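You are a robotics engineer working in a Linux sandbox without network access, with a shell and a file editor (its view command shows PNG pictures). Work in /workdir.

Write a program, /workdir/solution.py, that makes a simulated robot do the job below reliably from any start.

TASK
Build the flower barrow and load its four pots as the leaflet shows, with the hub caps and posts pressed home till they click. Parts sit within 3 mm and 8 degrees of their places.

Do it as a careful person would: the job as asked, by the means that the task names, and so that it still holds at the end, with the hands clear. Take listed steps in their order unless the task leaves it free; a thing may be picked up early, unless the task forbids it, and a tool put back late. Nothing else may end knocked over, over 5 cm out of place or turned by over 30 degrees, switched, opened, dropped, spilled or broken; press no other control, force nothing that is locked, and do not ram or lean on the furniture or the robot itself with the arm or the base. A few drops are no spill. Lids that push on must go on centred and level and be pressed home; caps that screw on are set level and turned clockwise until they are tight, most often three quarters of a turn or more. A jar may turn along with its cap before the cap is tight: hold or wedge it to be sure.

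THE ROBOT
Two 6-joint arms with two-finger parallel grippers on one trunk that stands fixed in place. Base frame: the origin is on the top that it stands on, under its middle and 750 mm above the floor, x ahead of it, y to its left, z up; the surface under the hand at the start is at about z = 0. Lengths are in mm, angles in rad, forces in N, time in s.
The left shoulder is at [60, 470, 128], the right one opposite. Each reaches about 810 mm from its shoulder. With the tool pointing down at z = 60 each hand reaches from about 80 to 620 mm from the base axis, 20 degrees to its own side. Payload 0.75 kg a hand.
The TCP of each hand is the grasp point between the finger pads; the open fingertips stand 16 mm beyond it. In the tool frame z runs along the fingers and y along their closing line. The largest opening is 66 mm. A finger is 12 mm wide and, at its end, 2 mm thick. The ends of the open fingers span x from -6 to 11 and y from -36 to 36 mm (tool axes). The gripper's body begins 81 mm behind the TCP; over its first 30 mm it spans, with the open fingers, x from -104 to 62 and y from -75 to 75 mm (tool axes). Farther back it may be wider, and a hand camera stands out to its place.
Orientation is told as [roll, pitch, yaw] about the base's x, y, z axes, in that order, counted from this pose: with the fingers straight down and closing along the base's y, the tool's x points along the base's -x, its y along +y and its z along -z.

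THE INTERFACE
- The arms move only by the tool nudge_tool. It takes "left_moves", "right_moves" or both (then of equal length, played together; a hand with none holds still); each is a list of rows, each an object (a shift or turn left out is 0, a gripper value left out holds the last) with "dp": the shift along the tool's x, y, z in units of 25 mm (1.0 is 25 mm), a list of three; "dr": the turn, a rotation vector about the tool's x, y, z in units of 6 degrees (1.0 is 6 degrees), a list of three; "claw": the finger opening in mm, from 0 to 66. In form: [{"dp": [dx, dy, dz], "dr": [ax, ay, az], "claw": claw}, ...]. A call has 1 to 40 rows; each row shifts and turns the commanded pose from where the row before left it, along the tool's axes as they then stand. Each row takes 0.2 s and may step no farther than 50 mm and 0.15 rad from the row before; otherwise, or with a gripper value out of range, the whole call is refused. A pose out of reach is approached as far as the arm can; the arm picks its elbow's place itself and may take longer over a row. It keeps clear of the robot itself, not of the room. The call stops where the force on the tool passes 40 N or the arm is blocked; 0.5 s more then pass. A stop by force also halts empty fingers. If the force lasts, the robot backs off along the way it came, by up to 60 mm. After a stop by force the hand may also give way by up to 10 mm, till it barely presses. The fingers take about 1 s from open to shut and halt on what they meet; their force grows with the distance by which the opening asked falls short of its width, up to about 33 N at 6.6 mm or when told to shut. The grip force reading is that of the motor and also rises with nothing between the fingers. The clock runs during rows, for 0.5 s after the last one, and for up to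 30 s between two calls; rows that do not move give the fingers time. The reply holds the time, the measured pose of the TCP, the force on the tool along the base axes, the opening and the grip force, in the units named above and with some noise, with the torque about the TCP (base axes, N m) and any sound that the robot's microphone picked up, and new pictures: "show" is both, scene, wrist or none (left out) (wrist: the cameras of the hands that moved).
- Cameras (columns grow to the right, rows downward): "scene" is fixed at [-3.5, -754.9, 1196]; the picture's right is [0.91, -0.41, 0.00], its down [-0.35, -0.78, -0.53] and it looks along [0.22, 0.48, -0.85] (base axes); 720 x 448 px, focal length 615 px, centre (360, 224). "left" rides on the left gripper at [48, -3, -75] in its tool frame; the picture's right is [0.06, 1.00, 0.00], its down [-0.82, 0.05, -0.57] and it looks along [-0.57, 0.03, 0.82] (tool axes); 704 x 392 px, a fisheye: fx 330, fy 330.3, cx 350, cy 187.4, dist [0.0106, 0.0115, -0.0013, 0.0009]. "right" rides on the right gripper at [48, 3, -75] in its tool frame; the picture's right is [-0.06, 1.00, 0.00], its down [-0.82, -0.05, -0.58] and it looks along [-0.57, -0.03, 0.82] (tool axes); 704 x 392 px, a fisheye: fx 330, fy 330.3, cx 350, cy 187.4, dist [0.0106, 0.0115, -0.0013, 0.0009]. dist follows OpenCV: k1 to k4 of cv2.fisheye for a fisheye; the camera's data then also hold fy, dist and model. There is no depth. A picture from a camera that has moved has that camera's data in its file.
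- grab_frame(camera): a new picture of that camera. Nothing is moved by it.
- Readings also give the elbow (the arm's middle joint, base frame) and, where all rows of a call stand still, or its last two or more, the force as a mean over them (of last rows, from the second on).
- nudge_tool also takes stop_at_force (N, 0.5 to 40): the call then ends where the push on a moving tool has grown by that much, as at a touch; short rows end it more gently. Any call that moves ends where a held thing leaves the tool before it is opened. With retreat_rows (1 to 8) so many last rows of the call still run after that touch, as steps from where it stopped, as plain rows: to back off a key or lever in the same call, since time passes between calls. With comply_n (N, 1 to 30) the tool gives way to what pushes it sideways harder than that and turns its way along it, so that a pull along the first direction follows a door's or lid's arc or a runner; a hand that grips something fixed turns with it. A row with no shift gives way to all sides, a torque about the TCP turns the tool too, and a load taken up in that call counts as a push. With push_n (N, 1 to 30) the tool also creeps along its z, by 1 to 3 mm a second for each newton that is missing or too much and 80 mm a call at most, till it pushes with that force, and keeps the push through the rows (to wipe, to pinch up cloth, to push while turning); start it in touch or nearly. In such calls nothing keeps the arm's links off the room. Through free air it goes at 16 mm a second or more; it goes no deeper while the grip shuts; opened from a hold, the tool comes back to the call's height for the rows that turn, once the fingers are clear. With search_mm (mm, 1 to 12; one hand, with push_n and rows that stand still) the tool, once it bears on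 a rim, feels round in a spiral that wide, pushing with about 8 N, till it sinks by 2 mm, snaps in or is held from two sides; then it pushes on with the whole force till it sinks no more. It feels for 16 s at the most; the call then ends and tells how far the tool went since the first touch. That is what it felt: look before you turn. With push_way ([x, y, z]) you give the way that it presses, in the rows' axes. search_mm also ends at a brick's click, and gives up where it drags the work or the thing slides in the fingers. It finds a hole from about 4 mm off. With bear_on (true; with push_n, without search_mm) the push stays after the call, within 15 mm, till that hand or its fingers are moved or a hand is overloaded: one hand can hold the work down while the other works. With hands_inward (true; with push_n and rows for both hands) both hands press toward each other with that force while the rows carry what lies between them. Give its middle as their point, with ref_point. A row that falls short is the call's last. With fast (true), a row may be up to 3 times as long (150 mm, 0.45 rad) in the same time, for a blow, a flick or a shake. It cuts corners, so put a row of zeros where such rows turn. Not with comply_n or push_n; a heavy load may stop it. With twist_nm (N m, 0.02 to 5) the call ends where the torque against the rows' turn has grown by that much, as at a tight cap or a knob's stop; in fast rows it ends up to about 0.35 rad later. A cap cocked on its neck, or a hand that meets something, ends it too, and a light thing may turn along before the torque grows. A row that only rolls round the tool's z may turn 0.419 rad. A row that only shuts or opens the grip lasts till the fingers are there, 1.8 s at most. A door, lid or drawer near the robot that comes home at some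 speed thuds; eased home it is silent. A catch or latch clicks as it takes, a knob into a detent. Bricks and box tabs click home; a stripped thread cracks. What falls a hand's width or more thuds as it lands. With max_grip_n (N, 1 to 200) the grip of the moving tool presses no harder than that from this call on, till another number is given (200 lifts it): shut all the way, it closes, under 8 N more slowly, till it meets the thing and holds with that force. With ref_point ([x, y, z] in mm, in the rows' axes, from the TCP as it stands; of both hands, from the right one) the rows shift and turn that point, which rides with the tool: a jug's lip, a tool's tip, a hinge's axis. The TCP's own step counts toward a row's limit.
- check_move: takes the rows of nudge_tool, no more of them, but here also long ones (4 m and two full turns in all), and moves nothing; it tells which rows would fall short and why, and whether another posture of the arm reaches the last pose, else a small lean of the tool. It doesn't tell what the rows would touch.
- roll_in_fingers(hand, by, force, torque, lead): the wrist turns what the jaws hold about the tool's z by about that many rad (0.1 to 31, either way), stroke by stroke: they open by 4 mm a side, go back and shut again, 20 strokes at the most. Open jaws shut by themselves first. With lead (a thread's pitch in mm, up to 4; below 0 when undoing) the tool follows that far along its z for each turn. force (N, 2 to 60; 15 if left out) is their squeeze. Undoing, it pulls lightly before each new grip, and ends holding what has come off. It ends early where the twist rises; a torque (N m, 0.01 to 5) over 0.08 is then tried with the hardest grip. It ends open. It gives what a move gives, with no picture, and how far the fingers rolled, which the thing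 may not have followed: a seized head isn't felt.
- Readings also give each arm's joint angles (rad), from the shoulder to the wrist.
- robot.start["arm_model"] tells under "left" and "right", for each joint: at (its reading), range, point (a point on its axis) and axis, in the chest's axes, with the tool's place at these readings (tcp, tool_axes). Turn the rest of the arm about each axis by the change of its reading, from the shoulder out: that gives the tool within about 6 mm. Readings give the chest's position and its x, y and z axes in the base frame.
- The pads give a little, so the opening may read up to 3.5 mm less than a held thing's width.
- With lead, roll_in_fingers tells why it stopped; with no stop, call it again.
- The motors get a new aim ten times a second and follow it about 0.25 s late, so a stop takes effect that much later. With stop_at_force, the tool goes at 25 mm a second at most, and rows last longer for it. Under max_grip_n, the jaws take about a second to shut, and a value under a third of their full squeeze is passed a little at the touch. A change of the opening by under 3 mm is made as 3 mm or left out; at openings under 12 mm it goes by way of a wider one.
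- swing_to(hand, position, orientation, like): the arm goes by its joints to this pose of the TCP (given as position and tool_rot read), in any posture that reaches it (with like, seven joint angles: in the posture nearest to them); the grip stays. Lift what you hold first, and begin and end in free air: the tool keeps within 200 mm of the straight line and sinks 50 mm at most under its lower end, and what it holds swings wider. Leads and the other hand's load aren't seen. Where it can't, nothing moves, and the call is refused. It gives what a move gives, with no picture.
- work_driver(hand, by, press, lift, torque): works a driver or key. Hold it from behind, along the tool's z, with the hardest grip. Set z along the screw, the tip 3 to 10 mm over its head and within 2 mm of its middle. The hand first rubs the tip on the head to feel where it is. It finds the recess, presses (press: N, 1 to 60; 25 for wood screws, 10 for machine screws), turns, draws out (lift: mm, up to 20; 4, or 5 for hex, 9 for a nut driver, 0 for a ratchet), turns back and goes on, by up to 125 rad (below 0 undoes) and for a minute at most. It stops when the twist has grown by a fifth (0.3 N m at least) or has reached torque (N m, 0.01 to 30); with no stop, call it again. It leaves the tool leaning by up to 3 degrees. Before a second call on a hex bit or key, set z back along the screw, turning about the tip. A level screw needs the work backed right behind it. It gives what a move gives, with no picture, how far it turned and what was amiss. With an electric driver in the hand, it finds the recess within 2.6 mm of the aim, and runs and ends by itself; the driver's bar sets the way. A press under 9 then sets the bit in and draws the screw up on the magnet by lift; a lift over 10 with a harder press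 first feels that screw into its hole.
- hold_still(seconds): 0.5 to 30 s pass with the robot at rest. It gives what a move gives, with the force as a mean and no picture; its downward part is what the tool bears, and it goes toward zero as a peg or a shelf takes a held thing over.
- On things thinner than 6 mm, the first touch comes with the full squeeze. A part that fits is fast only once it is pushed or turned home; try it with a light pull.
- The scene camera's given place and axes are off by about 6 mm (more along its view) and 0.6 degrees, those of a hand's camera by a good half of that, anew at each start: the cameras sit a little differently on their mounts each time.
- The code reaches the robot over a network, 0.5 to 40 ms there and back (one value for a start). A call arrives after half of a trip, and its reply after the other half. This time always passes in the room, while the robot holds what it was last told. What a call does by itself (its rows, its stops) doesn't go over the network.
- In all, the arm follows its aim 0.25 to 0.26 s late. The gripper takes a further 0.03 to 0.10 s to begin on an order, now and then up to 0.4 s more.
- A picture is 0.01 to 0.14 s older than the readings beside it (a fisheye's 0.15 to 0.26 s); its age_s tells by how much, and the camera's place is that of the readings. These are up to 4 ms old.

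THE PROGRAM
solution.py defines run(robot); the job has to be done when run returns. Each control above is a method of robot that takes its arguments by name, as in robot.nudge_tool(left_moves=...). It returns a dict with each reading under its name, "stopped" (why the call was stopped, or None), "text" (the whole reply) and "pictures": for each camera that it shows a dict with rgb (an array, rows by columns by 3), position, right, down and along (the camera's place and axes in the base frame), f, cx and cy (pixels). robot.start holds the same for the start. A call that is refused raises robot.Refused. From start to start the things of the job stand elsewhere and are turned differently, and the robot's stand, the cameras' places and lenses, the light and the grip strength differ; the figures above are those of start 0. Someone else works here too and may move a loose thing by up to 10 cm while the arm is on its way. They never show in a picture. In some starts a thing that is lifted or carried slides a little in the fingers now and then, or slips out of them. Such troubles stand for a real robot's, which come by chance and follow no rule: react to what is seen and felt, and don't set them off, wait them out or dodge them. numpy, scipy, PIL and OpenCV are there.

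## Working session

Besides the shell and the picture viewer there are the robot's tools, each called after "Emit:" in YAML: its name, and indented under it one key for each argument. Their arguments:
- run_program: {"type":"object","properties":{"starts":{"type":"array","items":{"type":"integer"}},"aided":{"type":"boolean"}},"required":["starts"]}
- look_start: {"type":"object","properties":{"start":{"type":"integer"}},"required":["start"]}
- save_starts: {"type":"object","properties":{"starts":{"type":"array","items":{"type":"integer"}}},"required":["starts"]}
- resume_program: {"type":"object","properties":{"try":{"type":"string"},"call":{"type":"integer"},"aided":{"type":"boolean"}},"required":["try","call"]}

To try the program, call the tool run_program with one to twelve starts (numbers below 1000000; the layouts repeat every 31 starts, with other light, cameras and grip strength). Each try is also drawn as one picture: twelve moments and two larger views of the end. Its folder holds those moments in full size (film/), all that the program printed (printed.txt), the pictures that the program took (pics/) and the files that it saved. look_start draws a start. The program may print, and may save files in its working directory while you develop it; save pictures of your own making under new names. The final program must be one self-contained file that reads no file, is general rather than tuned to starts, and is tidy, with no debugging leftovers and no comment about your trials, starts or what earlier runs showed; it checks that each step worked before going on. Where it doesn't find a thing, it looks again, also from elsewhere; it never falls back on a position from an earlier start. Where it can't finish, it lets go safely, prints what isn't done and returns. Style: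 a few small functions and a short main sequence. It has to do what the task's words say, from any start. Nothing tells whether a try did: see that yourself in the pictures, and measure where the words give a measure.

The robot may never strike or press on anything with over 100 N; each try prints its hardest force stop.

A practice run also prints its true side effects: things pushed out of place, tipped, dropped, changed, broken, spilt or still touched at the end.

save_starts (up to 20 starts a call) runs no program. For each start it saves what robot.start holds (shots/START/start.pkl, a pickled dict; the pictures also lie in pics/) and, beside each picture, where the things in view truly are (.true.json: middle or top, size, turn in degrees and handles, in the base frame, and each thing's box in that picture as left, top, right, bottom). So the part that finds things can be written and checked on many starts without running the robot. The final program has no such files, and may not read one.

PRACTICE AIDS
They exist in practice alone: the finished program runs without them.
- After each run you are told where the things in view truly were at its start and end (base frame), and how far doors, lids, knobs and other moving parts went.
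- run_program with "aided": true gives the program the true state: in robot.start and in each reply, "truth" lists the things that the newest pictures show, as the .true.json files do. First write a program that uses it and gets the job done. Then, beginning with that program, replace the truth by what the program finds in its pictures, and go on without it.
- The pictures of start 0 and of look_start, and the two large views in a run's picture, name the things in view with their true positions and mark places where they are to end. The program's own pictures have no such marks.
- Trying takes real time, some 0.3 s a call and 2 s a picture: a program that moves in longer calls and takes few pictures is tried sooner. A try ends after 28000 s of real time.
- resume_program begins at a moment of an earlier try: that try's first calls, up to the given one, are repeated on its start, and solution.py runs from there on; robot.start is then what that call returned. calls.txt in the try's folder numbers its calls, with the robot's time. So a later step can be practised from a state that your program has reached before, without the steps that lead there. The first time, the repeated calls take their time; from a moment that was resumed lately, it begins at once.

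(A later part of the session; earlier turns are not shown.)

Emit:
run_program:
  starts: [0,10,14,29,4,6,11,19,7,8,16,21]
  aided: true

```text
start 0: the program ran to its end; ended at 628 s after 273 calls; force stops 1, the hardest at 43 N; side effects: barrow wheel is still touched; picture: runs/011_start0/film.png
truly, at the start (base frame, mm): barrow body middle [295.0, 32.0, 27.0], turned 60.0 degrees; pink wheel middle [322.0, 354.0, 37.0], turned -81.0 degrees; picket rail middle [178.0, 290.0, 28.0], turned -81.0 degrees; pink wheel middle [336.0, 269.0, 37.0], turned -81.0 degrees; picket rail middle [222.0, 297.0, 28.0], turned -81.0 degrees; white flower pot middle [552.0, -317.0, 25.0], turned -94.0 degrees; blue flower pot middle [259.0, -207.0, 25.0], turned -89.0 degrees; yellow flower pot middle [336.0, -190.0, 25.0], turned 88.0 degrees; purple flower pot middle [204.0, -441.0, 25.0], turned -74.0 degrees; striped awning middle [446.0, -295.0, 12.0], turned -97.0 degrees; shop sign middle [285.0, 254.0, 28.0], turned -81.0 degrees; hub cap middle [301.0, -273.0, 8.0], turned -86.0 degrees; awning post middle [268.0, 360.0, 74.0], turned -81.0 degrees; hub cap middle [237.0, -272.0, 8.0], turned 31.0 degrees; awning post middle [276.0, 306.0, 74.0], turned -81.0 degrees; drilled block middle [252.0, 302.0, 10.0], turned -81.0 degrees
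truly, at the end (base frame, mm): barrow body middle [321.0, 18.0, 27.0], turned -45.0 degrees; pink wheel middle [322.0, 354.0, 37.0], turned -81.0 degrees; picket rail middle [178.0, 290.0, 28.0], turned -81.0 degrees; pink wheel middle [252.0, 412.0, 295.0], turned 0.0 degrees; picket rail middle [222.0, 297.0, 28.0], turned -81.0 degrees; white flower pot middle [552.0, -317.0, 25.0], turned -94.0 degrees; blue flower pot middle [259.0, -207.0, 25.0], turned -89.0 degrees; yellow flower pot middle [336.0, -190.0, 25.0], turned 88.0 degrees; purple flower pot middle [204.0, -441.0, 25.0], turned -74.0 degrees; striped awning middle [446.0, -295.0, 12.0], turned -97.0 degrees; shop sign middle [285.0, 254.0, 28.0], turned -81.0 degrees; hub cap middle [301.0, -273.0, 8.0], turned -86.0 degrees; awning post middle [268.0, 360.0, 74.0], turned -81.0 degrees; hub cap middle [237.0, -272.0, 8.0], turned 31.0 degrees; awning post middle [276.0, 306.0, 74.0], turned -81.0 degrees; flower barrow leaflet middle [618.0, 2.0, 133.0], turned -86.0 degrees
LEAF 0 (618.0, 2.0, -86.0)
EXC Trouble('there is no way to fit the wheel 1') | jobs 0 [] calls 273 looks 60 t 628 real 835 cpu 71

start 10: the program ran to its end; ended at 246 s after 76 calls; force stops 0; side effects: none; picture: runs/011_start10/film.png
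truly, at the start (base frame, mm): barrow body middle [267.0, 16.0, 27.0], turned -15.0 degrees; pink wheel middle [358.0, 231.0, 37.0], turned -125.0 degrees; picket rail middle [210.0, 287.0, 28.0], turned -125.0 degrees; pink wheel middle [309.0, 161.0, 37.0], turned -125.0 degrees; picket rail middle [247.0, 261.0, 28.0], turned -125.0 degrees; white flower pot middle [236.0, -330.0, 25.0], turned 47.0 degrees; blue flower pot middle [204.0, -254.0, 25.0], turned 62.0 degrees; yellow flower pot middle [100.0, -276.0, 25.0], turned 173.0 degrees; purple flower pot middle [376.0, -322.0, 25.0], turned -134.0 degrees; striped awning middle [481.0, -284.0, 12.0], turned -84.0 degrees; shop sign middle [262.0, 187.0, 28.0], turned -125.0 degrees; hub cap middle [296.0, -169.0, 8.0], turned 114.0 degrees; awning post middle [324.0, 274.0, 74.0], turned -125.0 degrees; hub cap middle [311.0, -102.0, 8.0], turned -149.0 degrees; awning post middle [292.0, 229.0, 74.0], turned -125.0 degrees; drilled block middle [272.0, 244.0, 10.0], turned -125.0 degrees
truly, at the end (base frame, mm): barrow body middle [267.0, 15.0, 27.0], turned -15.0 degrees; pink wheel middle [358.0, 231.0, 37.0], turned -125.0 degrees; picket rail middle [210.0, 287.0, 28.0], turned -125.0 degrees; pink wheel middle [252.0, 72.0, 29.0], turned 19.0 degrees; picket rail middle [247.0, 261.0, 28.0], turned -125.0 degrees; white flower pot middle [236.0, -330.0, 25.0], turned 47.0 degrees; blue flower pot middle [204.0, -254.0, 25.0], turned 62.0 degrees; yellow flower pot middle [100.0, -276.0, 25.0], turned 173.0 degrees; purple flower pot middle [376.0, -322.0, 25.0], turned -134.0 degrees; striped awning middle [481.0, -284.0, 12.0], turned -84.0 degrees; shop sign middle [262.0, 187.0, 28.0],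 turned -125.0 degrees; hub cap middle [296.0, -169.0, 8.0], turned 114.0 degrees; awning post middle [324.0, 274.0, 74.0], turned -125.0 degrees; hub cap middle [311.0, -102.0, 8.0], turned -149.0 degrees; awning post middle [292.0, 229.0, 74.0], turned -125.0 degrees; drilled block middle [272.0, 244.0, 10.0], turned -125.0 degrees
LEAF 10 (585.0, 79.0, -90.0)
EXC KeyboardInterrupt('tipped wheel 1') | jobs 0 [] calls 76 looks 23 t 246 real 217 cpu 12

start 14: the program ran to its end; ended at 434 s after 150 calls; force stops 1, the hardest at 44 N; side effects: barrow wheel is still touched; picture: runs/011_start14/film.png
truly, at the start (base frame, mm): barrow body middle [295.0, -1.0, 27.0], turned -90.0 degrees; pink wheel middle [413.0, 319.0, 37.0], turned -109.0 degrees; picket rail middle [256.0, 332.0, 28.0], turned -109.0 degrees; pink wheel middle [385.0, 238.0, 37.0], turned -109.0 degrees; picket rail middle [298.0, 317.0, 28.0], turned -109.0 degrees; white flower pot middle [383.0, -104.0, 25.0], turned -121.0 degrees; blue flower pot middle [51.0, -299.0, 25.0], turned -51.0 degrees; yellow flower pot middle [165.0, -66.0, 25.0], turned -149.0 degrees; purple flower pot middle [242.0, -372.0, 25.0], turned -18.0 degrees; striped awning middle [398.0, -277.0, 12.0], turned -97.0 degrees; shop sign middle [333.0, 250.0, 28.0], turned -109.0 degrees; hub cap middle [252.0, -178.0, 8.0], turned -108.0 degrees; awning post middle [368.0, 350.0, 74.0], turned -109.0 degrees; hub cap middle [194.0, -186.0, 8.0], turned -14.0 degrees; awning post middle [350.0, 299.0, 74.0], turned -109.0 degrees; drilled block middle [327.0, 307.0, 10.0], turned -109.0 degrees
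truly, at the end (base frame, mm): barrow body middle [226.0, 17.0, 27.0], turned 175.0 degrees; pink wheel middle [245.0, 418.0, 264.0], turned -179.0 degrees; picket rail middle [251.0, 333.0, 28.0], turned -109.0 degrees; pink wheel middle [297.0, -48.0, 29.0], turned -5.0 degrees; picket rail middle [293.0, 318.0, 28.0], turned -109.0 degrees; white flower pot middle [383.0, -104.0, 25.0], turned -121.0 degrees; blue flower pot middle [51.0, -299.0, 25.0], turned -51.0 degrees; yellow flower pot middle [165.0, -66.0, 25.0], turned -149.0 degrees; purple flower pot middle [242.0, -372.0, 25.0], turned -18.0 degrees; striped awning middle [398.0, -277.0, 12.0], turned -97.0 degrees; shop sign middle [328.0, 251.0, 28.0], turned -109.0 degrees; hub cap middle [252.0, -178.0, 8.0], turned -108.0 degrees; awning post middle [363.0, 352.0, 74.0], turned -109.0 degrees; hub cap middle [194.0, -186.0, 8.0], turned -14.0 degrees; awning post middle [345.0, 300.0, 74.0], turned -109.0 degrees; little flower pot middle [275.0, 555.0, 19.0], turned -90.0 degrees
LEAF 14 (555.0, -52.0, -91.0)
EXC Trouble('there is no room to work on the barrow') | jobs 1 ['wheel 1'] calls 150 looks 34 t 434 real 509 cpu 46

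start 29: the program ran to its end; ended at 388 s after 128 calls; force stops 4, the hardest at 48 N; side effects: barrow body is still touched; barrow wheel is still touched; picture: runs/011_start29/film.png
truly, at the start (base frame, mm): barrow body middle [271.0, 56.0, 27.0], turned -14.0 degrees; pink wheel middle [375.0, 344.0, 37.0], turned -71.0 degrees; picket rail middle [244.0, 256.0, 28.0], turned -71.0 degrees; pink wheel middle [404.0, 263.0, 37.0], turned -71.0 degrees; picket rail middle [287.0, 271.0, 28.0], turned -71.0 degrees; white flower pot middle [266.0, -273.0, 25.0], turned 121.0 degrees; blue flower pot middle [405.0, -249.0, 25.0], turned 102.0 degrees; yellow flower pot middle [292.0, -348.0, 25.0], turned -175.0 degrees; purple flower pot middle [149.0, -325.0, 25.0], turned -67.0 degrees; striped awning middle [438.0, -425.0, 12.0], turned 100.0 degrees; shop sign middle [356.0, 240.0, 28.0], turned -71.0 degrees; hub cap middle [375.0, -128.0, 8.0], turned -78.0 degrees; awning post middle [321.0, 341.0, 74.0], turned -71.0 degrees; hub cap middle [326.0, -66.0, 8.0], turned 158.0 degrees; awning post middle [339.0, 289.0, 74.0], turned -71.0 degrees; drilled block middle [315.0, 281.0, 10.0], turned -71.0 degrees
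truly, at the end (base frame, mm): barrow body middle [268.0, 49.0, 27.0], turned -8.0 degrees; pink wheel middle [375.0, 344.0, 37.0], turned -71.0 degrees; picket rail middle [244.0, 256.0, 28.0], turned -71.0 degrees; pink wheel middle [191.0, 96.0, 83.0], turned -9.0 degrees; picket rail middle [287.0, 271.0, 28.0], turned -71.0 degrees; white flower pot middle [266.0, -273.0, 25.0], turned 121.0 degrees; blue flower pot middle [405.0, -249.0, 25.0], turned 102.0 degrees; yellow flower pot middle [292.0, -348.0, 25.0], turned -175.0 degrees; purple flower pot middle [149.0, -325.0, 25.0], turned -67.0 degrees; striped awning middle [438.0, -425.0, 12.0], turned 100.0 degrees; shop sign middle [356.0, 240.0, 28.0], turned -71.0 degrees; hub cap middle [375.0, -128.0, 8.0], turned -78.0 degrees; awning post middle [321.0, 341.0, 74.0], turned -71.0 degrees; hub cap middle [326.0, -66.0, 8.0], turned 158.0 degrees; awning post middle [339.0, 289.0, 74.0], turned -71.0 degrees; drilled block middle [315.0, 281.0, 10.0], turned -71.0 degrees
LEAF 29 (583.0, -9.0, -81.0)
EXC Trouble('the left arm was stopped in row 6 (left hand): the force on the tool passed its limit at 43 N (the readings are from after the stop); the commanded pose is now the measured one') | jobs 0 [] calls 128 looks 34 t 388 real 460 cpu 34

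start 4: the program ran to its end; ended at 603 s after 268 calls; force stops 0; side effects: barrow rail is still touched; picture: runs/011_start4/film.png
truly, at the start (base frame, mm): barrow body middle [343.0, -136.0, 27.0], turned -12.0 degrees; pink wheel middle [332.0, 252.0, 37.0], turned -94.0 degrees; picket rail middle [177.0, 222.0, 28.0], turned -94.0 degrees; pink wheel middle [327.0, 166.0, 37.0], turned -94.0 degrees; picket rail middle [222.0, 219.0, 28.0], turned -94.0 degrees; white flower pot middle [95.0, -90.0, 25.0], turned -125.0 degrees; blue flower pot middle [435.0, -411.0, 25.0], turned -92.0 degrees; yellow flower pot middle [446.0, -334.0, 25.0], turned 88.0 degrees; purple flower pot middle [112.0, -310.0, 25.0], turned 51.0 degrees; striped awning middle [349.0, -511.0, 12.0], turned -170.0 degrees; shop sign middle [273.0, 164.0, 28.0], turned -94.0 degrees; hub cap middle [174.0, -260.0, 8.0], turned 39.0 degrees; awning post middle [281.0, 270.0, 74.0], turned -94.0 degrees; hub cap middle [315.0, -291.0, 8.0], turned 106.0 degrees; awning post middle [277.0, 215.0, 74.0], turned -94.0 degrees; drilled block middle [252.0, 217.0, 10.0], turned -94.0 degrees
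truly, at the end (base frame, mm): barrow body middle [210.0, 7.0, 27.0], turned 178.0 degrees; pink wheel middle [332.0, 252.0, 37.0], turned -94.0 degrees; picket rail middle [232.0, 38.0, 62.0], turned 178.0 degrees; pink wheel middle [327.0, 166.0, 37.0], turned -94.0 degrees; picket rail middle [267.0, -18.0, 125.0], turned -175.0 degrees; white flower pot middle [306.0, 4.0, 70.0], turned 164.0 degrees; blue flower pot middle [257.0, 5.0, 70.0], turned 178.0 degrees; yellow flower pot middle [205.0, 7.0, 70.0], turned 179.0 degrees; purple flower pot middle [156.0, 8.0, 70.0], turned -18.0 degrees; striped awning middle [349.0, -511.0, 12.0], turned -170.0 degrees; shop sign middle [273.0, 163.0, 28.0], turned -94.0 degrees; hub cap middle [174.0, -260.0, 8.0], turned 39.0 degrees; awning post middle [281.0, 270.0, 74.0], turned -94.0 degrees; hub cap middle [315.0, -291.0, 8.0], turned 106.0 degrees; awning post middle [277.0, 215.0, 74.0], turned -94.0 degrees; drilled block middle [252.0, 217.0, 10.0], turned -94.0 degrees
LEAF 4 None
EXC Trouble("the body isn't where it was") | jobs 5 ['rail 1'] calls 268 looks 68 t 603 real 665 cpu 19

start 6: the program ran to its end; ended at 245 s after 80 calls; force stops 0; side effects: none; picture: runs/011_start6/film.png
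truly, at the start (base frame, mm): barrow body middle [345.0, -51.0, 27.0], turned -90.0 degrees; pink wheel middle [466.0, 268.0, 37.0], turned -93.0 degrees; picket rail middle [311.0, 237.0, 28.0], turned -93.0 degrees; pink wheel middle [461.0, 182.0, 37.0], turned -93.0 degrees; picket rail middle [356.0, 234.0, 28.0], turned -93.0 degrees; white flower pot middle [262.0, -452.0, 25.0], turned 36.0 degrees; blue flower pot middle [442.0, -197.0, 25.0], turned 70.0 degrees; yellow flower pot middle [450.0, -401.0, 25.0], turned -81.0 degrees; purple flower pot middle [130.0, -319.0, 25.0], turned -177.0 degrees; striped awning middle [335.0, -295.0, 12.0], turned 1.0 degrees; shop sign middle [408.0, 179.0, 28.0], turned -93.0 degrees; hub cap middle [277.0, -5.0, 8.0], turned -74.0 degrees; awning post middle [414.0, 286.0, 74.0], turned -93.0 degrees; hub cap middle [208.0, -123.0, 8.0], turned -163.0 degrees; awning post middle [411.0, 231.0, 74.0], turned -93.0 degrees; drilled block middle [386.0, 232.0, 10.0], turned -93.0 degrees
truly, at the end (base frame, mm): barrow body middle [345.0, -51.0, 27.0], turned -90.0 degrees; pink wheel middle [466.0, 268.0, 37.0], turned -93.0 degrees; picket rail middle [311.0, 237.0, 28.0], turned -93.0 degrees; pink wheel middle [461.0, 182.0, 37.0], turned -93.0 degrees; picket rail middle [356.0, 234.0, 28.0], turned -93.0 degrees; white flower pot middle [262.0, -452.0, 25.0], turned 36.0 degrees; blue flower pot middle [442.0, -197.0, 25.0], turned 70.0 degrees; yellow flower pot middle [450.0, -401.0, 25.0], turned -81.0 degrees; purple flower pot middle [130.0, -319.0, 25.0], turned -177.0 degrees; striped awning middle [335.0, -295.0, 12.0], turned 1.0 degrees; shop sign middle [408.0, 179.0, 28.0], turned -93.0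 degrees; hub cap middle [216.0, 58.0, 8.0], turned -72.0 degrees; awning post middle [414.0, 286.0, 74.0], turned -93.0 degrees; hub cap middle [208.0, -123.0, 8.0], turned -163.0 degrees; awning post middle [411.0, 231.0, 74.0], turned -93.0 degrees; little flower pot middle [325.0, 505.0, 19.0], turned -90.0 degrees
LEAF 6 None
EXC Trouble("the cap 1 isn't where it was") | jobs 0 [] calls 80 looks 27 t 245 real 214 cpu 12

start 11: the program ran to its end; ended at 965 s after 451 calls; force stops 0; side effects: barrow rail is still touched; picture: runs/011_start11/film.png
truly, at the start (base frame, mm): barrow body middle [324.0, -11.0, 27.0], turned 93.0 degrees; pink wheel middle [386.0, 317.0, 37.0], turned -127.0 degrees; picket rail middle [240.0, 377.0, 28.0], turned -127.0 degrees; pink wheel middle [334.0, 248.0, 37.0], turned -127.0 degrees; picket rail middle [276.0, 350.0, 28.0], turned -127.0 degrees; white flower pot middle [317.0, -359.0, 25.0], turned 23.0 degrees; blue flower pot middle [121.0, 166.0, 25.0], turned 139.0 degrees; yellow flower pot middle [204.0, -324.0, 25.0], turned 160.0 degrees; purple flower pot middle [146.0, -70.0, 25.0], turned -121.0 degrees; striped awning middle [442.0, -370.0, 12.0], turned -102.0 degrees; shop sign middle [288.0, 275.0, 28.0], turned -127.0 degrees; hub cap middle [416.0, 14.0, 8.0], turned 125.0 degrees; awning post middle [353.0, 360.0, 74.0], turned -127.0 degrees; hub cap middle [305.0, -196.0, 8.0], turned 15.0 degrees; awning post middle [320.0, 317.0, 74.0], turned -127.0 degrees; drilled block middle [300.0, 332.0, 10.0], turned -127.0 degrees
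truly, at the end (base frame, mm): barrow body middle [324.0, -12.0, 27.0], turned 92.0 degrees; pink wheel middle [386.0, 317.0, 37.0], turned -127.0 degrees; picket rail middle [354.0, -21.0, 71.0], turned 92.0 degrees; pink wheel middle [334.0, 248.0, 37.0], turned -127.0 degrees; picket rail middle [276.0, 350.0, 28.0], turned -127.0 degrees; white flower pot middle [328.0, -109.0, 70.0], turned 92.0 degrees; blue flower pot middle [326.0, -58.0, 70.0], turned -134.0 degrees; yellow flower pot middle [324.0, -8.0, 70.0], turned 152.0 degrees; purple flower pot middle [322.0, 43.0, 70.0], turned 107.0 degrees; striped awning middle [442.0, -370.0, 12.0], turned -102.0 degrees; shop sign middle [288.0, 275.0, 28.0], turned -127.0 degrees; hub cap middle [416.0, 14.0, 8.0], turned 125.0 degrees; awning post middle [353.0, 360.0, 74.0], turned -127.0 degrees; hub cap middle [305.0, -196.0, 8.0], turned 15.0 degrees; awning post middle [319.0, 317.0, 74.0], turned -127.0 degrees; flower barrow leaflet middle [550.0, 35.0, 133.0], turned -89.0 degrees
LEAF 11 (550.0, 35.0, -89.0)
EXC KeyboardInterrupt('call limit') | jobs 4 ['purple pot'] calls 451 looks 108 t 965 real 1151 cpu 133

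start 19: the program ran to its end; ended at 416 s after 172 calls; force stops 0; side effects: none; picture: runs/011_start19/film.png
truly, at the start (base frame, mm): barrow body middle [293.0, 2.0, 27.0], turned 169.0 degrees; pink wheel middle [355.0, 248.0, 37.0], turned -94.0 degrees; picket rail middle [200.0, 219.0, 28.0], turned -94.0 degrees; pink wheel middle [349.0, 162.0, 37.0], turned -94.0 degrees; picket rail middle [244.0, 216.0, 28.0], turned -94.0 degrees; white flower pot middle [90.0, -291.0, 25.0], turned -38.0 degrees; blue flower pot middle [331.0, -314.0, 25.0], turned 117.0 degrees; yellow flower pot middle [473.0, -201.0, 25.0], turned -177.0 degrees; purple flower pot middle [198.0, -365.0, 25.0], turned -113.0 degrees; striped awning middle [198.0, -110.0, 12.0], turned 179.0 degrees; shop sign middle [295.0, 160.0, 28.0], turned -94.0 degrees; hub cap middle [389.0, -280.0, 8.0], turned -71.0 degrees; awning post middle [304.0, 266.0, 74.0], turned -94.0 degrees; hub cap middle [307.0, -507.0, 8.0], turned 117.0 degrees; awning post middle [299.0, 212.0, 74.0], turned -94.0 degrees; drilled block middle [274.0, 214.0, 10.0], turned -94.0 degrees
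truly, at the end (base frame, mm): barrow body middle [293.0, 1.0, 27.0], turned 169.0 degrees; pink wheel middle [355.0, 248.0, 37.0], turned -94.0 degrees; picket rail middle [200.0, 219.0, 28.0], turned -94.0 degrees; pink wheel middle [349.0, 162.0, 37.0], turned -94.0 degrees; picket rail middle [244.0, 216.0, 28.0], turned -94.0 degrees; white flower pot middle [387.0, -17.0, 70.0], turned 126.0 degrees; blue flower pot middle [337.0, -8.0, 70.0], turned 35.0 degrees; yellow flower pot middle [288.0, 2.0, 70.0], turned -176.0 degrees; purple flower pot middle [198.0, -365.0, 25.0], turned -113.0 degrees; striped awning middle [251.0, -190.0, 12.0], turned 0.0 degrees; shop sign middle [295.0, 160.0, 28.0], turned -94.0 degrees; hub cap middle [389.0, -280.0, 8.0], turned -71.0 degrees; awning post middle [304.0, 266.0, 74.0], turned -94.0 degrees; hub cap middle [307.0, -507.0, 8.0], turned 117.0 degrees; awning post middle [299.0, 212.0, 74.0], turned -94.0 degrees; little flower pot middle [325.0, 505.0, 19.0], turned -90.0 degrees
LEAF 19 None
EXC Trouble("the purple pot isn't where it was") | jobs 3 ['yellow pot'] calls 172 looks 46 t 416 real 412 cpu 13

start 7: the program ran to its end; ended at 442 s after 188 calls; force stops 0; side effects: none; picture: runs/011_start7/film.png
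truly, at the start (base frame, mm): barrow body middle [267.0, -83.0, 27.0], turned -97.0 degrees; pink wheel middle [316.0, 225.0, 37.0], turned -96.0 degrees; picket rail middle [160.0, 200.0, 28.0], turned -96.0 degrees; pink wheel middle [308.0, 140.0, 37.0], turned -96.0 degrees; picket rail middle [205.0, 196.0, 28.0], turned -96.0 degrees; white flower pot middle [161.0, -171.0, 25.0], turned -121.0 degrees; blue flower pot middle [184.0, -318.0, 25.0], turned -76.0 degrees; yellow flower pot middle [303.0, -378.0, 25.0], turned 105.0 degrees; purple flower pot middle [219.0, -474.0, 25.0], turned 80.0 degrees; striped awning middle [500.0, -339.0, 12.0], turned -94.0 degrees; shop sign middle [254.0, 139.0, 28.0], turned -96.0 degrees; hub cap middle [360.0, -464.0, 8.0], turned 96.0 degrees; awning post middle [265.0, 245.0, 74.0], turned -96.0 degrees; hub cap middle [252.0, -255.0, 8.0], turned -99.0 degrees; awning post middle [260.0, 190.0, 74.0], turned -96.0 degrees; flower barrow leaflet middle [492.0, 41.0, 133.0], turned -87.0 degrees
truly, at the end (base frame, mm): barrow body middle [206.0, -31.0, 27.0], turned 180.0 degrees; pink wheel middle [316.0, 225.0, 37.0], turned -96.0 degrees; picket rail middle [160.0, 200.0, 28.0], turned -96.0 degrees; pink wheel middle [308.0, 139.0, 37.0], turned -96.0 degrees; picket rail middle [205.0, 195.0, 28.0], turned -96.0 degrees; white flower pot middle [161.0, -171.0, 25.0], turned -121.0 degrees; blue flower pot middle [184.0, -318.0, 25.0], turned -76.0 degrees; yellow flower pot middle [303.0, -378.0, 25.0], turned 105.0 degrees; purple flower pot middle [219.0, -474.0, 25.0], turned 80.0 degrees; striped awning middle [227.0, -31.0, 160.0], turned -1.0 degrees; shop sign middle [227.0, -31.0, 179.0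], turned -1.0 degrees; hub cap middle [360.0, -464.0, 8.0], turned 96.0 degrees; awning post middle [119.0, -30.0, 108.0], turned -150.0 degrees; hub cap middle [252.0, -255.0, 8.0], turned -99.0 degrees; awning post middle [335.0, -32.0, 108.0], turned 164.0 degrees; little flower pot middle [325.0, 505.0, 19.0], turned -90.0 degrees
LEAF 7 (492.0, 41.0, -87.0)
END | jobs 4 ['sign'] calls 188 looks 46 t 442 real 505 cpu 9

start 8: the program ran to its end; ended at 469 s after 206 calls; force stops 0; side effects: none; picture: runs/011_start8/film.png
truly, at the start (base frame, mm): barrow body middle [292.0, 15.0, 27.0], turned -7.0 degrees; pink wheel middle [389.0, 269.0, 37.0], turned -94.0 degrees; picket rail middle [234.0, 238.0, 28.0], turned -94.0 degrees; pink wheel middle [383.0, 183.0, 37.0], turned -94.0 degrees; picket rail middle [279.0, 235.0, 28.0], turned -94.0 degrees; white flower pot middle [286.0, -218.0, 25.0], turned -74.0 degrees; blue flower pot middle [119.0, -122.0, 25.0], turned -45.0 degrees; yellow flower pot middle [221.0, -304.0, 25.0], turned 98.0 degrees; purple flower pot middle [19.0, -233.0, 25.0], turned 104.0 degrees; striped awning middle [390.0, -398.0, 12.0], turned 147.0 degrees; shop sign middle [330.0, 180.0, 28.0], turned -94.0 degrees; hub cap middle [199.0, -413.0, 8.0], turned -47.0 degrees; awning post middle [337.0, 287.0, 74.0], turned -94.0 degrees; hub cap middle [310.0, -71.0, 8.0], turned -159.0 degrees; awning post middle [333.0, 232.0, 74.0], turned -94.0 degrees; drilled block middle [308.0, 234.0, 10.0], turned -94.0 degrees
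truly, at the end (base frame, mm): barrow body middle [264.0, 2.0, 27.0], turned 31.0 degrees; pink wheel middle [389.0, 269.0, 37.0], turned -94.0 degrees; picket rail middle [234.0, 238.0, 28.0], turned -94.0 degrees; pink wheel middle [383.0, 183.0, 37.0], turned -94.0 degrees; white flower pot middle [286.0, -218.0, 25.0], turned -74.0 degrees; blue flower pot middle [119.0, -122.0, 25.0], turned -45.0 degrees; yellow flower pot middle [221.0, -304.0, 25.0], turned 98.0 degrees; purple flower pot middle [19.0, -233.0, 25.0], turned 104.0 degrees; striped awning middle [390.0, -398.0, 12.0], turned 147.0 degrees; shop sign middle [330.0, 180.0, 28.0], turned -94.0 degrees; hub cap middle [199.0, -413.0, 8.0], turned -47.0 degrees; awning post middle [339.0, 47.0, 108.0], turned -77.0 degrees; hub cap middle [370.0, -259.0, 8.0], turned -76.0 degrees; awning post middle [153.0, -63.0, 108.0], turned 31.0 degrees; flower barrow leaflet middle [565.0, -46.0, 133.0], turned -91.0 degrees; drilled block middle [308.0, 234.0, 10.0], turned -94.0 degrees
LEAF 8 (565.0, -46.0, -91.0)
EXC Trouble("the post 2 isn't where it was") | jobs 1 ['post 1'] calls 206 looks 41 t 469 real 501 cpu 12

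start 16: the program ran to its end; ended at 455 s after 207 calls; force stops 0; side effects: none; picture: runs/011_start16/film.png
truly, at the start (base frame, mm): barrow body middle [291.0, 66.0, 27.0], turned -157.0 degrees; pink wheel middle [381.0, 384.0, 37.0], turned -84.0 degrees; picket rail middle [233.0, 327.0, 28.0], turned -84.0 degrees; pink wheel middle [390.0, 298.0, 37.0], turned -84.0 degrees; picket rail middle [278.0, 332.0, 28.0], turned -84.0 degrees; white flower pot middle [-11.0, -164.0, 25.0], turned 54.0 degrees; blue flower pot middle [373.0, -192.0, 25.0], turned -66.0 degrees; yellow flower pot middle [143.0, -248.0, 25.0], turned 67.0 degrees; purple flower pot middle [258.0, -139.0, 25.0], turned -6.0 degrees; striped awning middle [516.0, -310.0, 12.0], turned 159.0 degrees; shop sign middle [338.0, 286.0, 28.0], turned -84.0 degrees; hub cap middle [169.0, -190.0, 8.0], turned -179.0 degrees; awning post middle [327.0, 392.0, 74.0], turned -84.0 degrees; hub cap middle [182.0, -120.0, 8.0], turned 59.0 degrees; awning post middle [333.0, 338.0, 74.0], turned -84.0 degrees; drilled block middle [308.0, 335.0, 10.0], turned -84.0 degrees
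truly, at the end (base frame, mm): barrow body middle [207.0, 6.0, 27.0], turned 175.0 degrees; pink wheel middle [381.0, 383.0, 37.0], turned -84.0 degrees; picket rail middle [233.0, 327.0, 28.0], turned -84.0 degrees; pink wheel middle [390.0, 298.0, 37.0], turned -84.0 degrees; picket rail middle [278.0, 332.0, 28.0], turned -84.0 degrees; white flower pot middle [-11.0, -164.0, 25.0], turned 54.0 degrees; blue flower pot middle [373.0, -192.0, 25.0], turned -66.0 degrees; yellow flower pot middle [143.0, -248.0, 25.0], turned 67.0 degrees; purple flower pot middle [258.0, -139.0, 25.0], turned -6.0 degrees; striped awning middle [228.0, 5.0, 160.0], turned -5.0 degrees; shop sign middle [228.0, 5.0, 179.0], turned -5.0 degrees; hub cap middle [169.0, -190.0, 8.0], turned -179.0 degrees; awning post middle [121.0, 14.0, 108.0], turned -141.0 degrees; hub cap middle [182.0, -120.0, 8.0], turned 59.0 degrees; awning post middle [336.0, -5.0, 108.0], turned -95.0 degrees; drilled block middle [308.0, 335.0, 10.0], turned -84.0 degrees
LEAF 16 (557.0, -2.0, -88.0)
END | jobs 4 ['sign'] calls 207 looks 53 t 455 real 514 cpu 11

start 21: the program ran to its end; ended at 386 s after 165 calls; force stops 0; side effects: none; picture: runs/011_start21/film.png
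truly, at the start (base frame, mm): barrow body middle [248.0, 4.0, 27.0], turned 32.0 degrees; pink wheel middle [329.0, 305.0, 37.0], turned -94.0 degrees; picket rail middle [174.0, 275.0, 28.0], turned -94.0 degrees; pink wheel middle [324.0, 219.0, 37.0], turned -94.0 degrees; picket rail middle [219.0, 272.0, 28.0], turned -94.0 degrees; white flower pot middle [423.0, -168.0, 25.0], turned 144.0 degrees; blue flower pot middle [238.0, -230.0, 25.0], turned -122.0 degrees; yellow flower pot middle [316.0, -337.0, 25.0], turned -23.0 degrees; purple flower pot middle [318.0, -194.0, 25.0], turned -96.0 degrees; striped awning middle [503.0, -363.0, 12.0], turned 176.0 degrees; shop sign middle [270.0, 216.0, 28.0], turned -94.0 degrees; hub cap middle [189.0, -384.0, 8.0], turned 111.0 degrees; awning post middle [277.0, 323.0, 74.0], turned -94.0 degrees; hub cap middle [40.0, -152.0, 8.0], turned 170.0 degrees; awning post middle [274.0, 268.0, 74.0], turned -94.0 degrees; drilled block middle [249.0, 270.0, 10.0], turned -94.0 degrees
truly, at the end (base frame, mm): barrow body middle [249.0, 2.0, 27.0], turned 34.0 degrees; pink wheel middle [329.0, 305.0, 37.0], turned -94.0 degrees; picket rail middle [174.0, 275.0, 28.0], turned -94.0 degrees; pink wheel middle [324.0, 219.0, 37.0], turned -94.0 degrees; picket rail middle [219.0, 272.0, 28.0], turned -94.0 degrees; white flower pot middle [423.0, -168.0, 25.0], turned 144.0 degrees; blue flower pot middle [238.0, -230.0, 25.0], turned -122.0 degrees; yellow flower pot middle [316.0, -337.0, 25.0], turned -23.0 degrees; purple flower pot middle [318.0, -194.0, 25.0], turned -96.0 degrees; striped awning middle [231.0, -9.0, 160.0], turned -146.0 degrees; shop sign middle [232.0, -9.0, 179.0], turned -146.0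 degrees; hub cap middle [189.0, -384.0, 8.0], turned 111.0 degrees; awning post middle [321.0, 50.0, 108.0], turned 34.0 degrees; hub cap middle [40.0, -152.0, 8.0], turned 170.0 degrees; awning post middle [141.0, -69.0, 108.0], turned -116.0 degrees; little flower pot middle [325.0, 505.0, 19.0], turned -90.0 degrees
LEAF 21 None
END | jobs 4 ['sign'] calls 165 looks 45 t 386 real 434 cpu 9
```

```bash
cd /workdir; cat > lv.sh <<'E'
#!/bin/sh
# lv.sh RUN START PATTERN NLINES
grep -A${4:-60} -m1 -e "$3" /workdir/runs/$1_start$2/log.txt | cut -c1-5,12- | sed -e 's/  */ /g' -e 's/\[ /[/g' -e 's/ \]/]/g' -e 's/-0\. /0 /g' -e 's/-0\.\]/0]/g' -e 's/est-true //' -e 's/rot \[[^]]*\] //' | cut -c1-${5:-150}
E
chmod +x lv.sh; ./lv.sh 011 14 "JOB wheel 1" 125
```

```text
 68 === JOB wheel 1 real 179s cpu 11s
 68 pick_up left wheel 1 [3.5 31. 0] 8
 69 claw l 66 -> 65.9 F [-0.3 0.7 -2.3]
 70 move l 9 to [391. 253.2 122.] err [2.7 -2.6 -0.1] F [3.4 -2.3 0.4] w 65.9 
 71 LOOK #22 left
 71 search block q 0.93 n 52 moved [-2.3 -0.7 -0.7 0.2 -0.1 -0.5] [[0.1 2.5 -0.7] yaw -0.5 tilt 0.2/0]
 71 search wheel 1 q 0.79 n 121 moved [0.4 -0.8 0.3 -1.5 0.3 0.] [[-0.3 1.9 -1.1] yaw -0.2 tilt 88.7/90]
 72 claw l 22 -> 21.9 F [3.5 -2. 0.5]
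 73 move l 4 to [385.4 239.7 78.4] err [0.3 0.5 2.4] F [0.7 -0.5 2.] w 21.9 
 74 move l 3 to [385.2 239.7 55.9] err [-0.9 0.4 -0.1] F [0.7 -0.7 1.6] w 21.9 
 75 claw l 0 -> 7.3 F [0.3 0.4 2.8]
 76 move l 4 to [383.7 240.1 68.8] err [0.1 -1.3 2.2] F [0.8 -0.3 -1.4] w 7.3 
 77 move l 3 to [383.8 238.7 96.] err [-1.5 1.1 1.7] F [-0.3 0.2 -2.4] w 7.3 
 77 steady right [56.2 0. 69.] 16
 78 move r 16 to [189.7 29.4 132.8] err [0.1 0.3 -1.5] F [-0.4 -5.5 -1.2] w 65.9 
 79 LOOK #23 right
 79 search body q 0.87 n 239 moved [0 0.1 0.1 0.1 -0.1 0.4] [[0.6 2.2 0.1] yaw 0.3 tilt 0.2/0]
 80 claw r 0 -> 0.0 F [-0.3 -2.6 -0.4]
 81 move r 6 to [200.7 29.1 67.4] err [2.1 0. 2.4] F [0. 1.2 1.4] w 0.0 
 82 move r 1 to [200.7 29.1 67.4] err [0.2 -0.2 -0.7] F [0.6 5.1 0.2] w 0.0 
 83 move r 5 to [200.7 29.1 59.4] err [1.3 0 1.7] F [0.3 4.4 21.8] w 0.0 push [0 0 -16.]
 83 insert left wheel 1 body [-55. 56.3 30.]
 84 move l 24 to [306.1 -51.8 83.9] err [1.3 2.7 -1.4] F [-3.2 6.5 -1.4] w 7.3 
 85 LOOK #24 left
 85 sight_load wheel 1 q 0.89 n 91 moved [0.6 -0.1 0 0. -0.2 0.7] [[2.1 1.8 0.6] yaw -0.8 tilt 90.1/91]
 85 search body q 0.74 n 179 moved [-0.6 0.2 0.3 -0.2 -0.2 0.] [[1.3 1.9 0.4] yaw 0.3 tilt 0.2/0]
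 85 -> look True offsets [1.3 33.7 22.1]
 85 peck 7 [0 0]
 86 move l 3 to [306.5 -48.1 48.9] err [-1.1 1.6 -0.1] F [3.6 -8.4 1.3] w 7.3 
 87 LOOK #25 left
 87 sight_load wheel 1 q 0.86 n 100 moved [-0.2 0.4 0.3 -0.7 0.1 -0.2] [[1.3 1.5 1.3] yaw 0.1 tilt 89.8/91]
 87 search body q 0.72 n 115 moved [-0.3 -0.5 0. 0. 0.2 -0.2] [[1.5 2.5 0.3] yaw 0.0 tilt 0.2/0]
 87 -> look True offsets [-1.2 0.1 19.7]
 88 move l 1 to [306.5 -46.3 48.8] err [-1.2 -1.4 0.1] F [-4.1 8.6 2.4] w 7.3 
 89 move l 1 to [306.5 -46.3 48.8] err [-1.1 -1. 1.6] F [-0.1 0.1 -1.3] w 7.3 
 90 move l 1 to [306.5 -46.3 48.8] err [0.8 -0.7 1.9] F [3.5 -7.3 0.6] w 7.3 
 91 move l 1 to [306.5 -46.3 48.8] err [0.6 -0.3 0.7] F [4.2 -8.4 0.3] w 7.3 
 92 move l 5 to [306.5 -41.8 48.8] err [0.5 0.3 -0.2] F [2.1 -10.4 12.1] w 7.3 push [0 7. 0.]
 92 offsets [0.5 -0.2 14.8]
 93 move l 13 to [306.5 -41.8 48.8] err [-0.1 2.7 0.1] F [-6.1 8.4 2.] w 7.3 push [0 7. 0.]
 93 offsets [-0.3 0.1 12.1]
 94 LOOK #26 left
 94 sight_load wheel 1 q 0.88 n 133 moved [-0.1 0.3 0.1 -0.5 0.2 -0.2] [[1.2 0.8 1.6] yaw -0.6 tilt 90.1/91]
 94 search body q 0.72 n 104 moved [0.2 -0.1 -0.3 0. 0.2 0.1] [[1.2 2.5 0] yaw 0.2 tilt 0.2/0]
 94 -> look True offsets [-0.2 0.5 12.6]
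 94 -> peck True offsets [-0.2 0.5 12.6]
 94 push_home [3.5] [0 0]
 95 move l 6 to [306.1 -26.6 49.] err [0.3 -0.5 0.3] F [-0.2 -1.5 -0.2] w 7.3 push [0 3.5 0.]
 95 offsets [0.1 0.9 0.6]
 96 move l 1 to [306.4 -27.1 49.3] err [-0.2 -2.6 0.5] F [1.3 -3.1 -5.2] w 7.3 push [0 1. 0.]
 96 offsets [0 1.4 3.4]
 96 -> push_home False offsets [0 1.4 3.4]
 97 LOOK #27 left
 97 sight_load wheel 1 q 0.89 n 131 moved [0.1 -0.1 0 0.1 -0.1 0.2] [[1.4 0.8 1.5] yaw -0.5 tilt 89.3/90]
 97 search body q 0.66 n 95 moved [-0.1 0.2 0.1 -0.1 0.1 0.1] [[1.2 2.2 0.] yaw 0.3 tilt 0.4/0]
 97 -> look True offsets [-0.1 1.3 3.4]
 97 let_go left wheel 1 body
 98 claw l 14.3 -> 14.3 F [1.2 -2.6 -2.]
 99 move l 5 to [306.4 -31.6 82.8] err [0.2 -1. 7.6] F [-1.4 3.2 -2.4] w 14.3 
 100 move l 4 to [306.4 -32. 130.4] err [-0.2 0.3 -2.6] F [-4. 7.2 -2.2] w 14.3 
 101 LOOK #28 left
 101 search wheel 1 q 0.91 n 200 moved [-0.3 0.3 3.3 -1. 0.6 0.] [[1.2 2. 1.5] yaw -0.1 tilt 89.2/90]
 102 move l 15 to [246.5 420. 279.] err [-4.1 0.7 -1.1] F [1.6 -0.8 1.6] w 14.3 
 103 move r 1 to [201.9 29.1 61.1] err [3. 2.1 5.4] F [-0.4 -1.7 -1.5] w 0.0 push [0. 0. 0.]
 104 move r 5 to [197.6 31.1 115.5] err [1.4 0.4 -3.9] F [0.2 -0.2 -2.] w 0.0 
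 104 === JOB wheel 2 real 268s cpu 12s
 105 move r 16 to [246.5 -420. 279.] err [0.8 1.2 -0.7] F [2.8 1.2 1.6] w 0.0 
 105 pick_up left wheel 2 [-24.4 19.4 0.] 8
 106 claw l 66 -> 65.6 F [1.6 -0.1 0.6]
 107 move l 11 to [425.6 353.8 114.3] err [1.1 -0.3 -3.3] F [0.6 0.5 1.6] w 65.6 
 108 LOOK #29 left
 108 search block q 0.87 n 82 moved [0.2 -2.9 -1.3 0.3 0 -0.5] [[-0.7 2.2 -1.3] yaw -0.0 tilt 0.3/0]
 108 search wheel 2 q 0.93 n 166 moved [0.6 -2.3 -0.4 -0.9 0.5 0.] [[-0.7 1.4 -3.2] yaw 0.5 tilt 89.4/90]
 109 claw l 22 -> 22.4 F [1.2 0.1 1.2]
 110 move l 4 to [419.3 342.1 66.7] err [0.4 -0.2 -1.2] F [0.7 0.7 1.4] w 22.4 
 111 move l 2 to [416.2 333.7 47.9] err [-0.8 1.6 0.4] F [1.2 0.1 1.8] w 22.4 
 112 move l 1 to [416.2 333.7 47.9] err [1.6 -0.5 1.9] F [-3.6 0.1 0.1] w 22.4 
 113 move l 1 to [416.2 333.7 47.9] err [-2.2 0.1 -2.5] F [1.2 -0.5 1.1] w 22.4 
 114 claw l 0 -> 7.3 F [0.3 -0.4 1.9]
 115 move l 4 to [412.7 334.1 59.4] err [2.9 1. 2.1] F [-0.7 0.2 -2.6] w 7.3 
 116 move l 3 to [415.6 335.1 86.5] err [3.2 1.3 3.2] F [-0.5 0.1 -2.5] w 7.3 
 116 steady right [112.4 4.4 69.] 16
 117 claw r 66 -> 65.6 F [1.3 0.6 1.]
 119 move r 22 to [135.2 20.7 132.3] err [1.9 0.8 2.4] F [-0.2 -3.8 -0.5] w 65.6 
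 120 LOOK #30 right
 120 search body q 0.83 n 186 moved [0.6 0.1 0.4 -0.1 0.3 0.] [[0.5 2. 0.3] yaw 0.3 tilt 0.7/0]
 121 claw r 0 -> 0.0 F [0.1 -2.2 0.2]
 122 move r 6 to [142.2 28.4 66.7] err [2.2 0.9 0.8] F [-0.5 0.4 1.4] w 0.0 
 123 move r 5 to [142.2 28.4 58.7] err [0.3 -0.7 0.3] F [0. 4.3 20.7] w 0.0 push [0 0 -16.]
 123 insert left wheel 2 body [-55. -56.3 30.]
 125 move l 27 to [304.3 60.8 82.6] err [8.8 4.6 -0.9] F [0.9 7.4 1.7] w 7.3 
 126 LOOK #31 left
 126 sight_load wheel 2 q 0.91 n 103 moved [-0.7 1.5 0 0. 0.2 0.9] [[0.9 1.1 0.7] yaw 0.2 tilt 90.4/90]
 126 search body q 0.82 n 227 moved [1.8 6.9 1.7 0.7 -0.1 -2.2] [[1.1 2.4 1.7] yaw 0.1 tilt 0.7/0]
 126 -> look True offsets [-17.8 31. 12.2]
 126 peck 7 [0 0]
 127 !! stopped in row 7 (left hand): the force on the tool passed its limit at 44 N (the readings are from after the stop); the commanded pose is now
 127 move l 4 to [303.6 56.5 47.4] err [14.2 3.7 31.7] F [2.2 14.8 38.9] w 7.3 
 127 TROUBLE the left arm was stopped in row 7 (left hand): the force on the tool passed its limit at 44 N (the readings are from after the stop); the
 127 recover wheel 2
 128 move l 4 to [317.8 60.2 119.] err [-2.8 -2.4 13.7] F [-0.2 0.3 -2.5] w 7.3 
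 129 move r 4 to [142.4 27.7 99.] err [-0.2 7.8 25.4] F [0.5 0. -2.2] w 0.0 
 130 claw r 66 -> 65.9 F [0.1 0.4 -2.]
 132 move l 20 to [246.5 420. 279.] err [-5.4 -0.4 8.] F [2.1 -0.8 1.9] w 7.3 
 134 move r 22 to [246.5 -420. 279.] err [-0.9 -3. -3.3] F [2.5 0.9 1.8] w 65.9 
 134 find
 135 move r 11 to [243.9 -85.5 251.4] err [-0.5 -4.9 21.5] F [-1.9 -4.6 -3.1] w 65.9 
 136 LOOK #32 right
 136 truth body [226.0, 17.0, 27.0]
 136 make_room
 136 TROUBLE there is no room to work on the barrow
 136 recover wheel 2
 137 move l 4 to [241.1 419.6 327.] err [-3. -1.3 5.1] F [-1.5 1. -3.2] w 7.3 
 138 move r 4 to [243.3 -90.2 313.] err [-3.3 -6.5 17.] F [-2.2 -4.7 -4.3] w 65.9 
 139 claw r 66 -> 65.9 F [-1.4 -2.4 -1.8]
 140 move l 2 to [246.5 420. 279.] err [-5.2 -3.4 3.4] F [2.3 -0.2 2.] w 7.3 
 141 move r 11 to [246.5 -420. 279.] err [0.9 -3.9 -3.4] F [2.5 0.5 2.] w 65.9 
 141 find
 142 move r 10 to [267.5 -134.6 329.3] err [-3.7 -10.3 15.] F [-2.3 -3.1 -3.9] w 65.9 
 143 LOOK #33 right
 143 truth body [226.0, 17.0, 27.0]
 143 make_room
 143 TROUBLE there is no room to work on the barrow
 143 recover wheel 2
 144 move l 4 to [241.3 416.6 322.4] err [-0.5 -0.8 5.4] F [-1.7 0.4 -3.2] w 7.3 
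 145 move r 4 to [263.9 -144.8 384.5] err [-5.4 -10.2 13.3] F [-2.4 -3.5 -4.8] w 65.9 
```

```bash
cd /workdir; ./lv.sh 011 10 "JOB wheel 1" 42 130 | tail -24; echo; ./lv.sh 011 4 "JOB rail 1" 100 130 | grep -v " move "
```

```text
 66 move r 1 to [349.3 -4.9 66.7] err [-0.9 -0.5 -3.7] F [2. 3. -0.9] w 0.0 
 67 move r 5 to [349.3 -4.9 58.7] err [-0.2 -0.8 -0.3] F [3.5 3.4 17.7] w 0.0 push [0 0 -16.]
 67 insert left wheel 1 body [-55. 56.3 30.]
 68 !! stopped in row 19 (left hand): the held thing left the tool; the commanded pose is now the measured one stopped in row 19 (
 68 move l 18 to [198.3 65.9 85.6] err [6.7 4.4 1.3] F [0.5 0.4 0.3] w 0.0 
 68 TROUBLE the left arm was stopped in row 19 (left hand): the held thing left the tool; the commanded pose is now the measured o
 68 recover wheel 1
 69 move l 4 to [205. 70.4 126.9] err [-0.2 -0.8 7.8] F [0.5 0.2 -1.7] w 0.0 
 70 claw l 66 -> 66.0 F [0.8 -2.5 -0.4]
 71 move r 4 to [349.1 -5.7 98.5] err [4.5 6.5 33.6] F [-0.6 -0.4 -2.1] w 0.0 
 72 claw r 66 -> 65.6 F [0.3 0.8 -1.3]
 73 move l 12 to [246.5 420. 279.] err [-2.4 0.8 1.8] F [2.3 -0.7 1.5] w 66.0 
 74 move r 15 to [246.5 -420. 279.] err [-7.2 -1.9 5.3] F [2. 0.8 1.8] w 65.6 
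 74 find
 75 move l 10 to [179. 136.7 294.9] err [0.5 1.3 7.6] F [-1.1 3.2 -3.2] w 66.0 
 76 LOOK #23 left
 76 truth body [267.0, 15.0, 27.0]
 76 Traceback (most recent call last):
 Filrkdir/dev/barrow.py", line 1375, in build
 dcell, job)
 ~^^^^^^^^^^
 Filrkdir/dev/wrap.py", line 126, in job
 l= JOB',j.name,'real %.0fs cpu %.0fs'%(time.time()-S.t0,time.process_time())); r=_job(cell,j,*a); S.done.append(j.name); return r
 ~~~~^^^^^^^^^^^

 168 === JOB rail 1 real 389s cpu 9s
 169 pick_up left rail 1 [3.5 0. 29.] 6
 171 LOOK #46 left
 171 search block q 1.00 n 76 moved [0.3 -2.6 0.2 0.1 0.2 -0.1] [[-2.6 -0.2 0.2] yaw -0.1 tilt 0.2/0]
 171 search rail 1 q 0.73 n 341 moved [-0.2 -0.2 -0.1 -0.6 0.3 -0.1] [[-2.5 0.3 0.3] yaw -0.2 tilt 0.7/0]
 172 claw l 20 -> 20.0 F [0.3 -0.1 1.9]
 176 claw l 0 -> 3.9 F [-0.6 0.9 -0.6]
 178 insert left rail 1 body [0. -32. 54.]
 180 LOOK #47 left
 180 sight_load rail 1 q 0.74 n 245 moved [-3.5 0.5 -4.7 0.4 11.8 0.8] [[-0.6 -1.3 -5.5] yaw 0.8 tilt 11.6/1]
 180 search body q 0.86 n 83 moved [-0.4 0.6 0. -0.1 0.5 0.] [[-3. -1. -0.1] yaw -0.6 tilt 0.5/0]
 180 -> look True offsets [-7.1 -0.5 32.9] [-4.7 -1.4 58.1]
 180 peck 7 [0 0]
 182 LOOK #48 left
 182 sight_load rail 1 q 0.68 n 223 moved [-0.4 -0.1 0.4 -0.3 0.3 0.1] [[-1.3 -1.6 -5.3] yaw 0.6 tilt 1.0/11]
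 182 search body q 0.87 n 58 moved [0.9 0.6 0.1 0 0 0] [[-3.9 -1.5 0] yaw -0.6 tilt 0.4/0]
 182 -> look True offsets [-1.8 0. 14.7] [-1.8 -0.5 16.]
 184 offsets [2.5 -1.6 2.7] [2.5 -0.5 2.1]
 185 LOOK #49 left
 185 sight_load rail 1 q 0.75 n 214 moved [-2.7 0 1.2 0.1 11.6 -0.4] [[-2.2 -0.9 -4.1] yaw 0.5 tilt 11.8/0]
 185 search body q 0.71 n 62 moved [-0.1 -0.2 0.1 0.1 -0.1 -0.1] [[-3.8 -1.3 0.] yaw -0.7 tilt 0.4/0]
 185 -> look True offsets [-2.9 -1.7 -9.1] [-0.3 0.2 16.6]
 186 -> peck False offsets [-1. -0.7 14.2] [-1. 0.4 14.8]
 186 peck 7 [0 0]
 188 LOOK #50 left
 188 sight_load rail 1 q 0.70 n 211 moved [-0.9 0. 1.1 0 0.1 0.] [[-2.9 -1.3 -3.8] yaw 0.9 tilt 0.5/9]
 188 search body q 0.96 n 54 moved [-0.8 0.2 0 0. -0.1 0] [[-3. -1.5 0.1] yaw -0.7 tilt 0.2/0]
 188 -> look True offsets [0. -0.9 13.6] [0. -0.1 14.2]
 191 offsets [-0.8 -0.8 0.6] [-0.8 -0.7 0.8]
 192 LOOK #51 left
 192 sight_load rail 1 q 0.77 n 208 moved [-2. -0.2 1.6 -0.3 1. 0] [[-1.1 -1.2 -1.6] yaw 0.2 tilt 1.5/3]
 192 search body q 0.88 n 46 moved [0.3 0. 0.1 0 0 -0.2] [[-3.2 -1.5 0.2] yaw -0.9 tilt 0.2/0]
 192 -> look True offsets [-3.1 -0.8 0.6] [-3. -1. 3.2]
 192 -> peck True offsets [-3.1 -0.8 0.6] [-3. -1. 3.2]
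 192 push_home [3.5] [0 0]
 193 offsets [-1.5 -0.3 -2.2] [-1.5 -0.6 -1.7]
 194 offsets [-1.5 -0.3 -2.3] [-1.5 -0.6 -1.8]
 194 -> push_home False offsets [-1.5 -0.3 -2.3] [-1.5 -0.6 -1.8]
 195 LOOK #52 left
 195 sight_load rail 1 q 0.74 n 167 moved [0.2 -0.4 1.1 -0.3 0.8 -0.5] [[-2.7 -1.3 -0.4] yaw -0.2 tilt 1.7/0]
 195 search body q 0.80 n 41 moved [1.1 -0.2 0.1 0 0 -0.1] [[-4.3 -1.2 0.3] yaw -0.0 tilt 0.2/0]
 195 -> look True offsets [-2.4 -0.9 -2.1] [-2.3 -0.5 0.1]
 195 let_go left rail 1 body
 196 claw l 10.9 -> 10.8 F [-1.7 3.1 2.4]
 199 LOOK #53 left
 199 search rail 1 q 0.77 n 283 moved [-1.8 1.7 2. 0.8 0.1 -1.] [[-3. -0.2 2.6] yaw -0.0 tilt 0.7/0]
 199 === JOB rail 2 real 456s cpu 12s
 199 pick_up left rail 2 [53.5 0. 29.] 6
 200 claw l 66 -> 66.0 F [-1.3 1.9 -0.3]
 202 LOOK #54 left
 202 search block q 1.00 n 45 moved [0.1 0.2 0.5 0.1 0.1 0.2] [[-2.5 -0.3 0.5] yaw 0.1 tilt 0.1/0]
 202 search rail 2 q 0.80 n 250 moved [0.6 0.2 0.1 0.3 -0.2 -0.1] [[-2.3 -0.8 0.8] yaw -0.0 tilt 0.5/0]
 203 claw l 20 -> 19.8 F [2. -3.3 0.3]
 207 claw l 0 -> 3.9 F [1.8 -3.2 -0.2]
 209 insert left rail 2 body [0. 32. 54.]
 211 LOOK #55 left
 211 sight_load rail 2 q 0.73 n 141 moved [5.3 0.1 -3.7 0.1 1.5 0.1] [[-9.2 -0.7 -3.2] yaw -0.0 tilt 1.5/0]
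 211 search body q 1.00 n 29 moved [-1.8 1.6 -0.4 0. 0.1 -0.8] [[-2.5 -0.5 -0.5] yaw 0.2 tilt 0.1/0]
 211 -> look True offsets [8.2 -1.2 42.5] [8.2 -3. 45.6]
 211 peck 7 [0 0]
 213 LOOK #56 left
 213 sight_load rail 2 q 0.66 n 128 moved [-0.1 0. 0.4 -0.3 0.2 0.] [[-9.5 -0.3 -3.1] yaw 0.1 tilt 0.4/1]
 213 search body q 0.89 n 41 moved [-0.3 0.1 0. 0 0 -0.1] [[-2.2 -0.5 -0.4] yaw 0.1 tilt 0.1/0]
 213 -> look True offsets [1.2 0. 11.1] [1.2 0 11.1]
 218 offsets [0.3 -0.7 4.6] [0.3 -0.6 4.6]
 219 offsets [0.6 -1.7 4.5] [0.6 -1.9 4.2]
 220 LOOK #57 left
```

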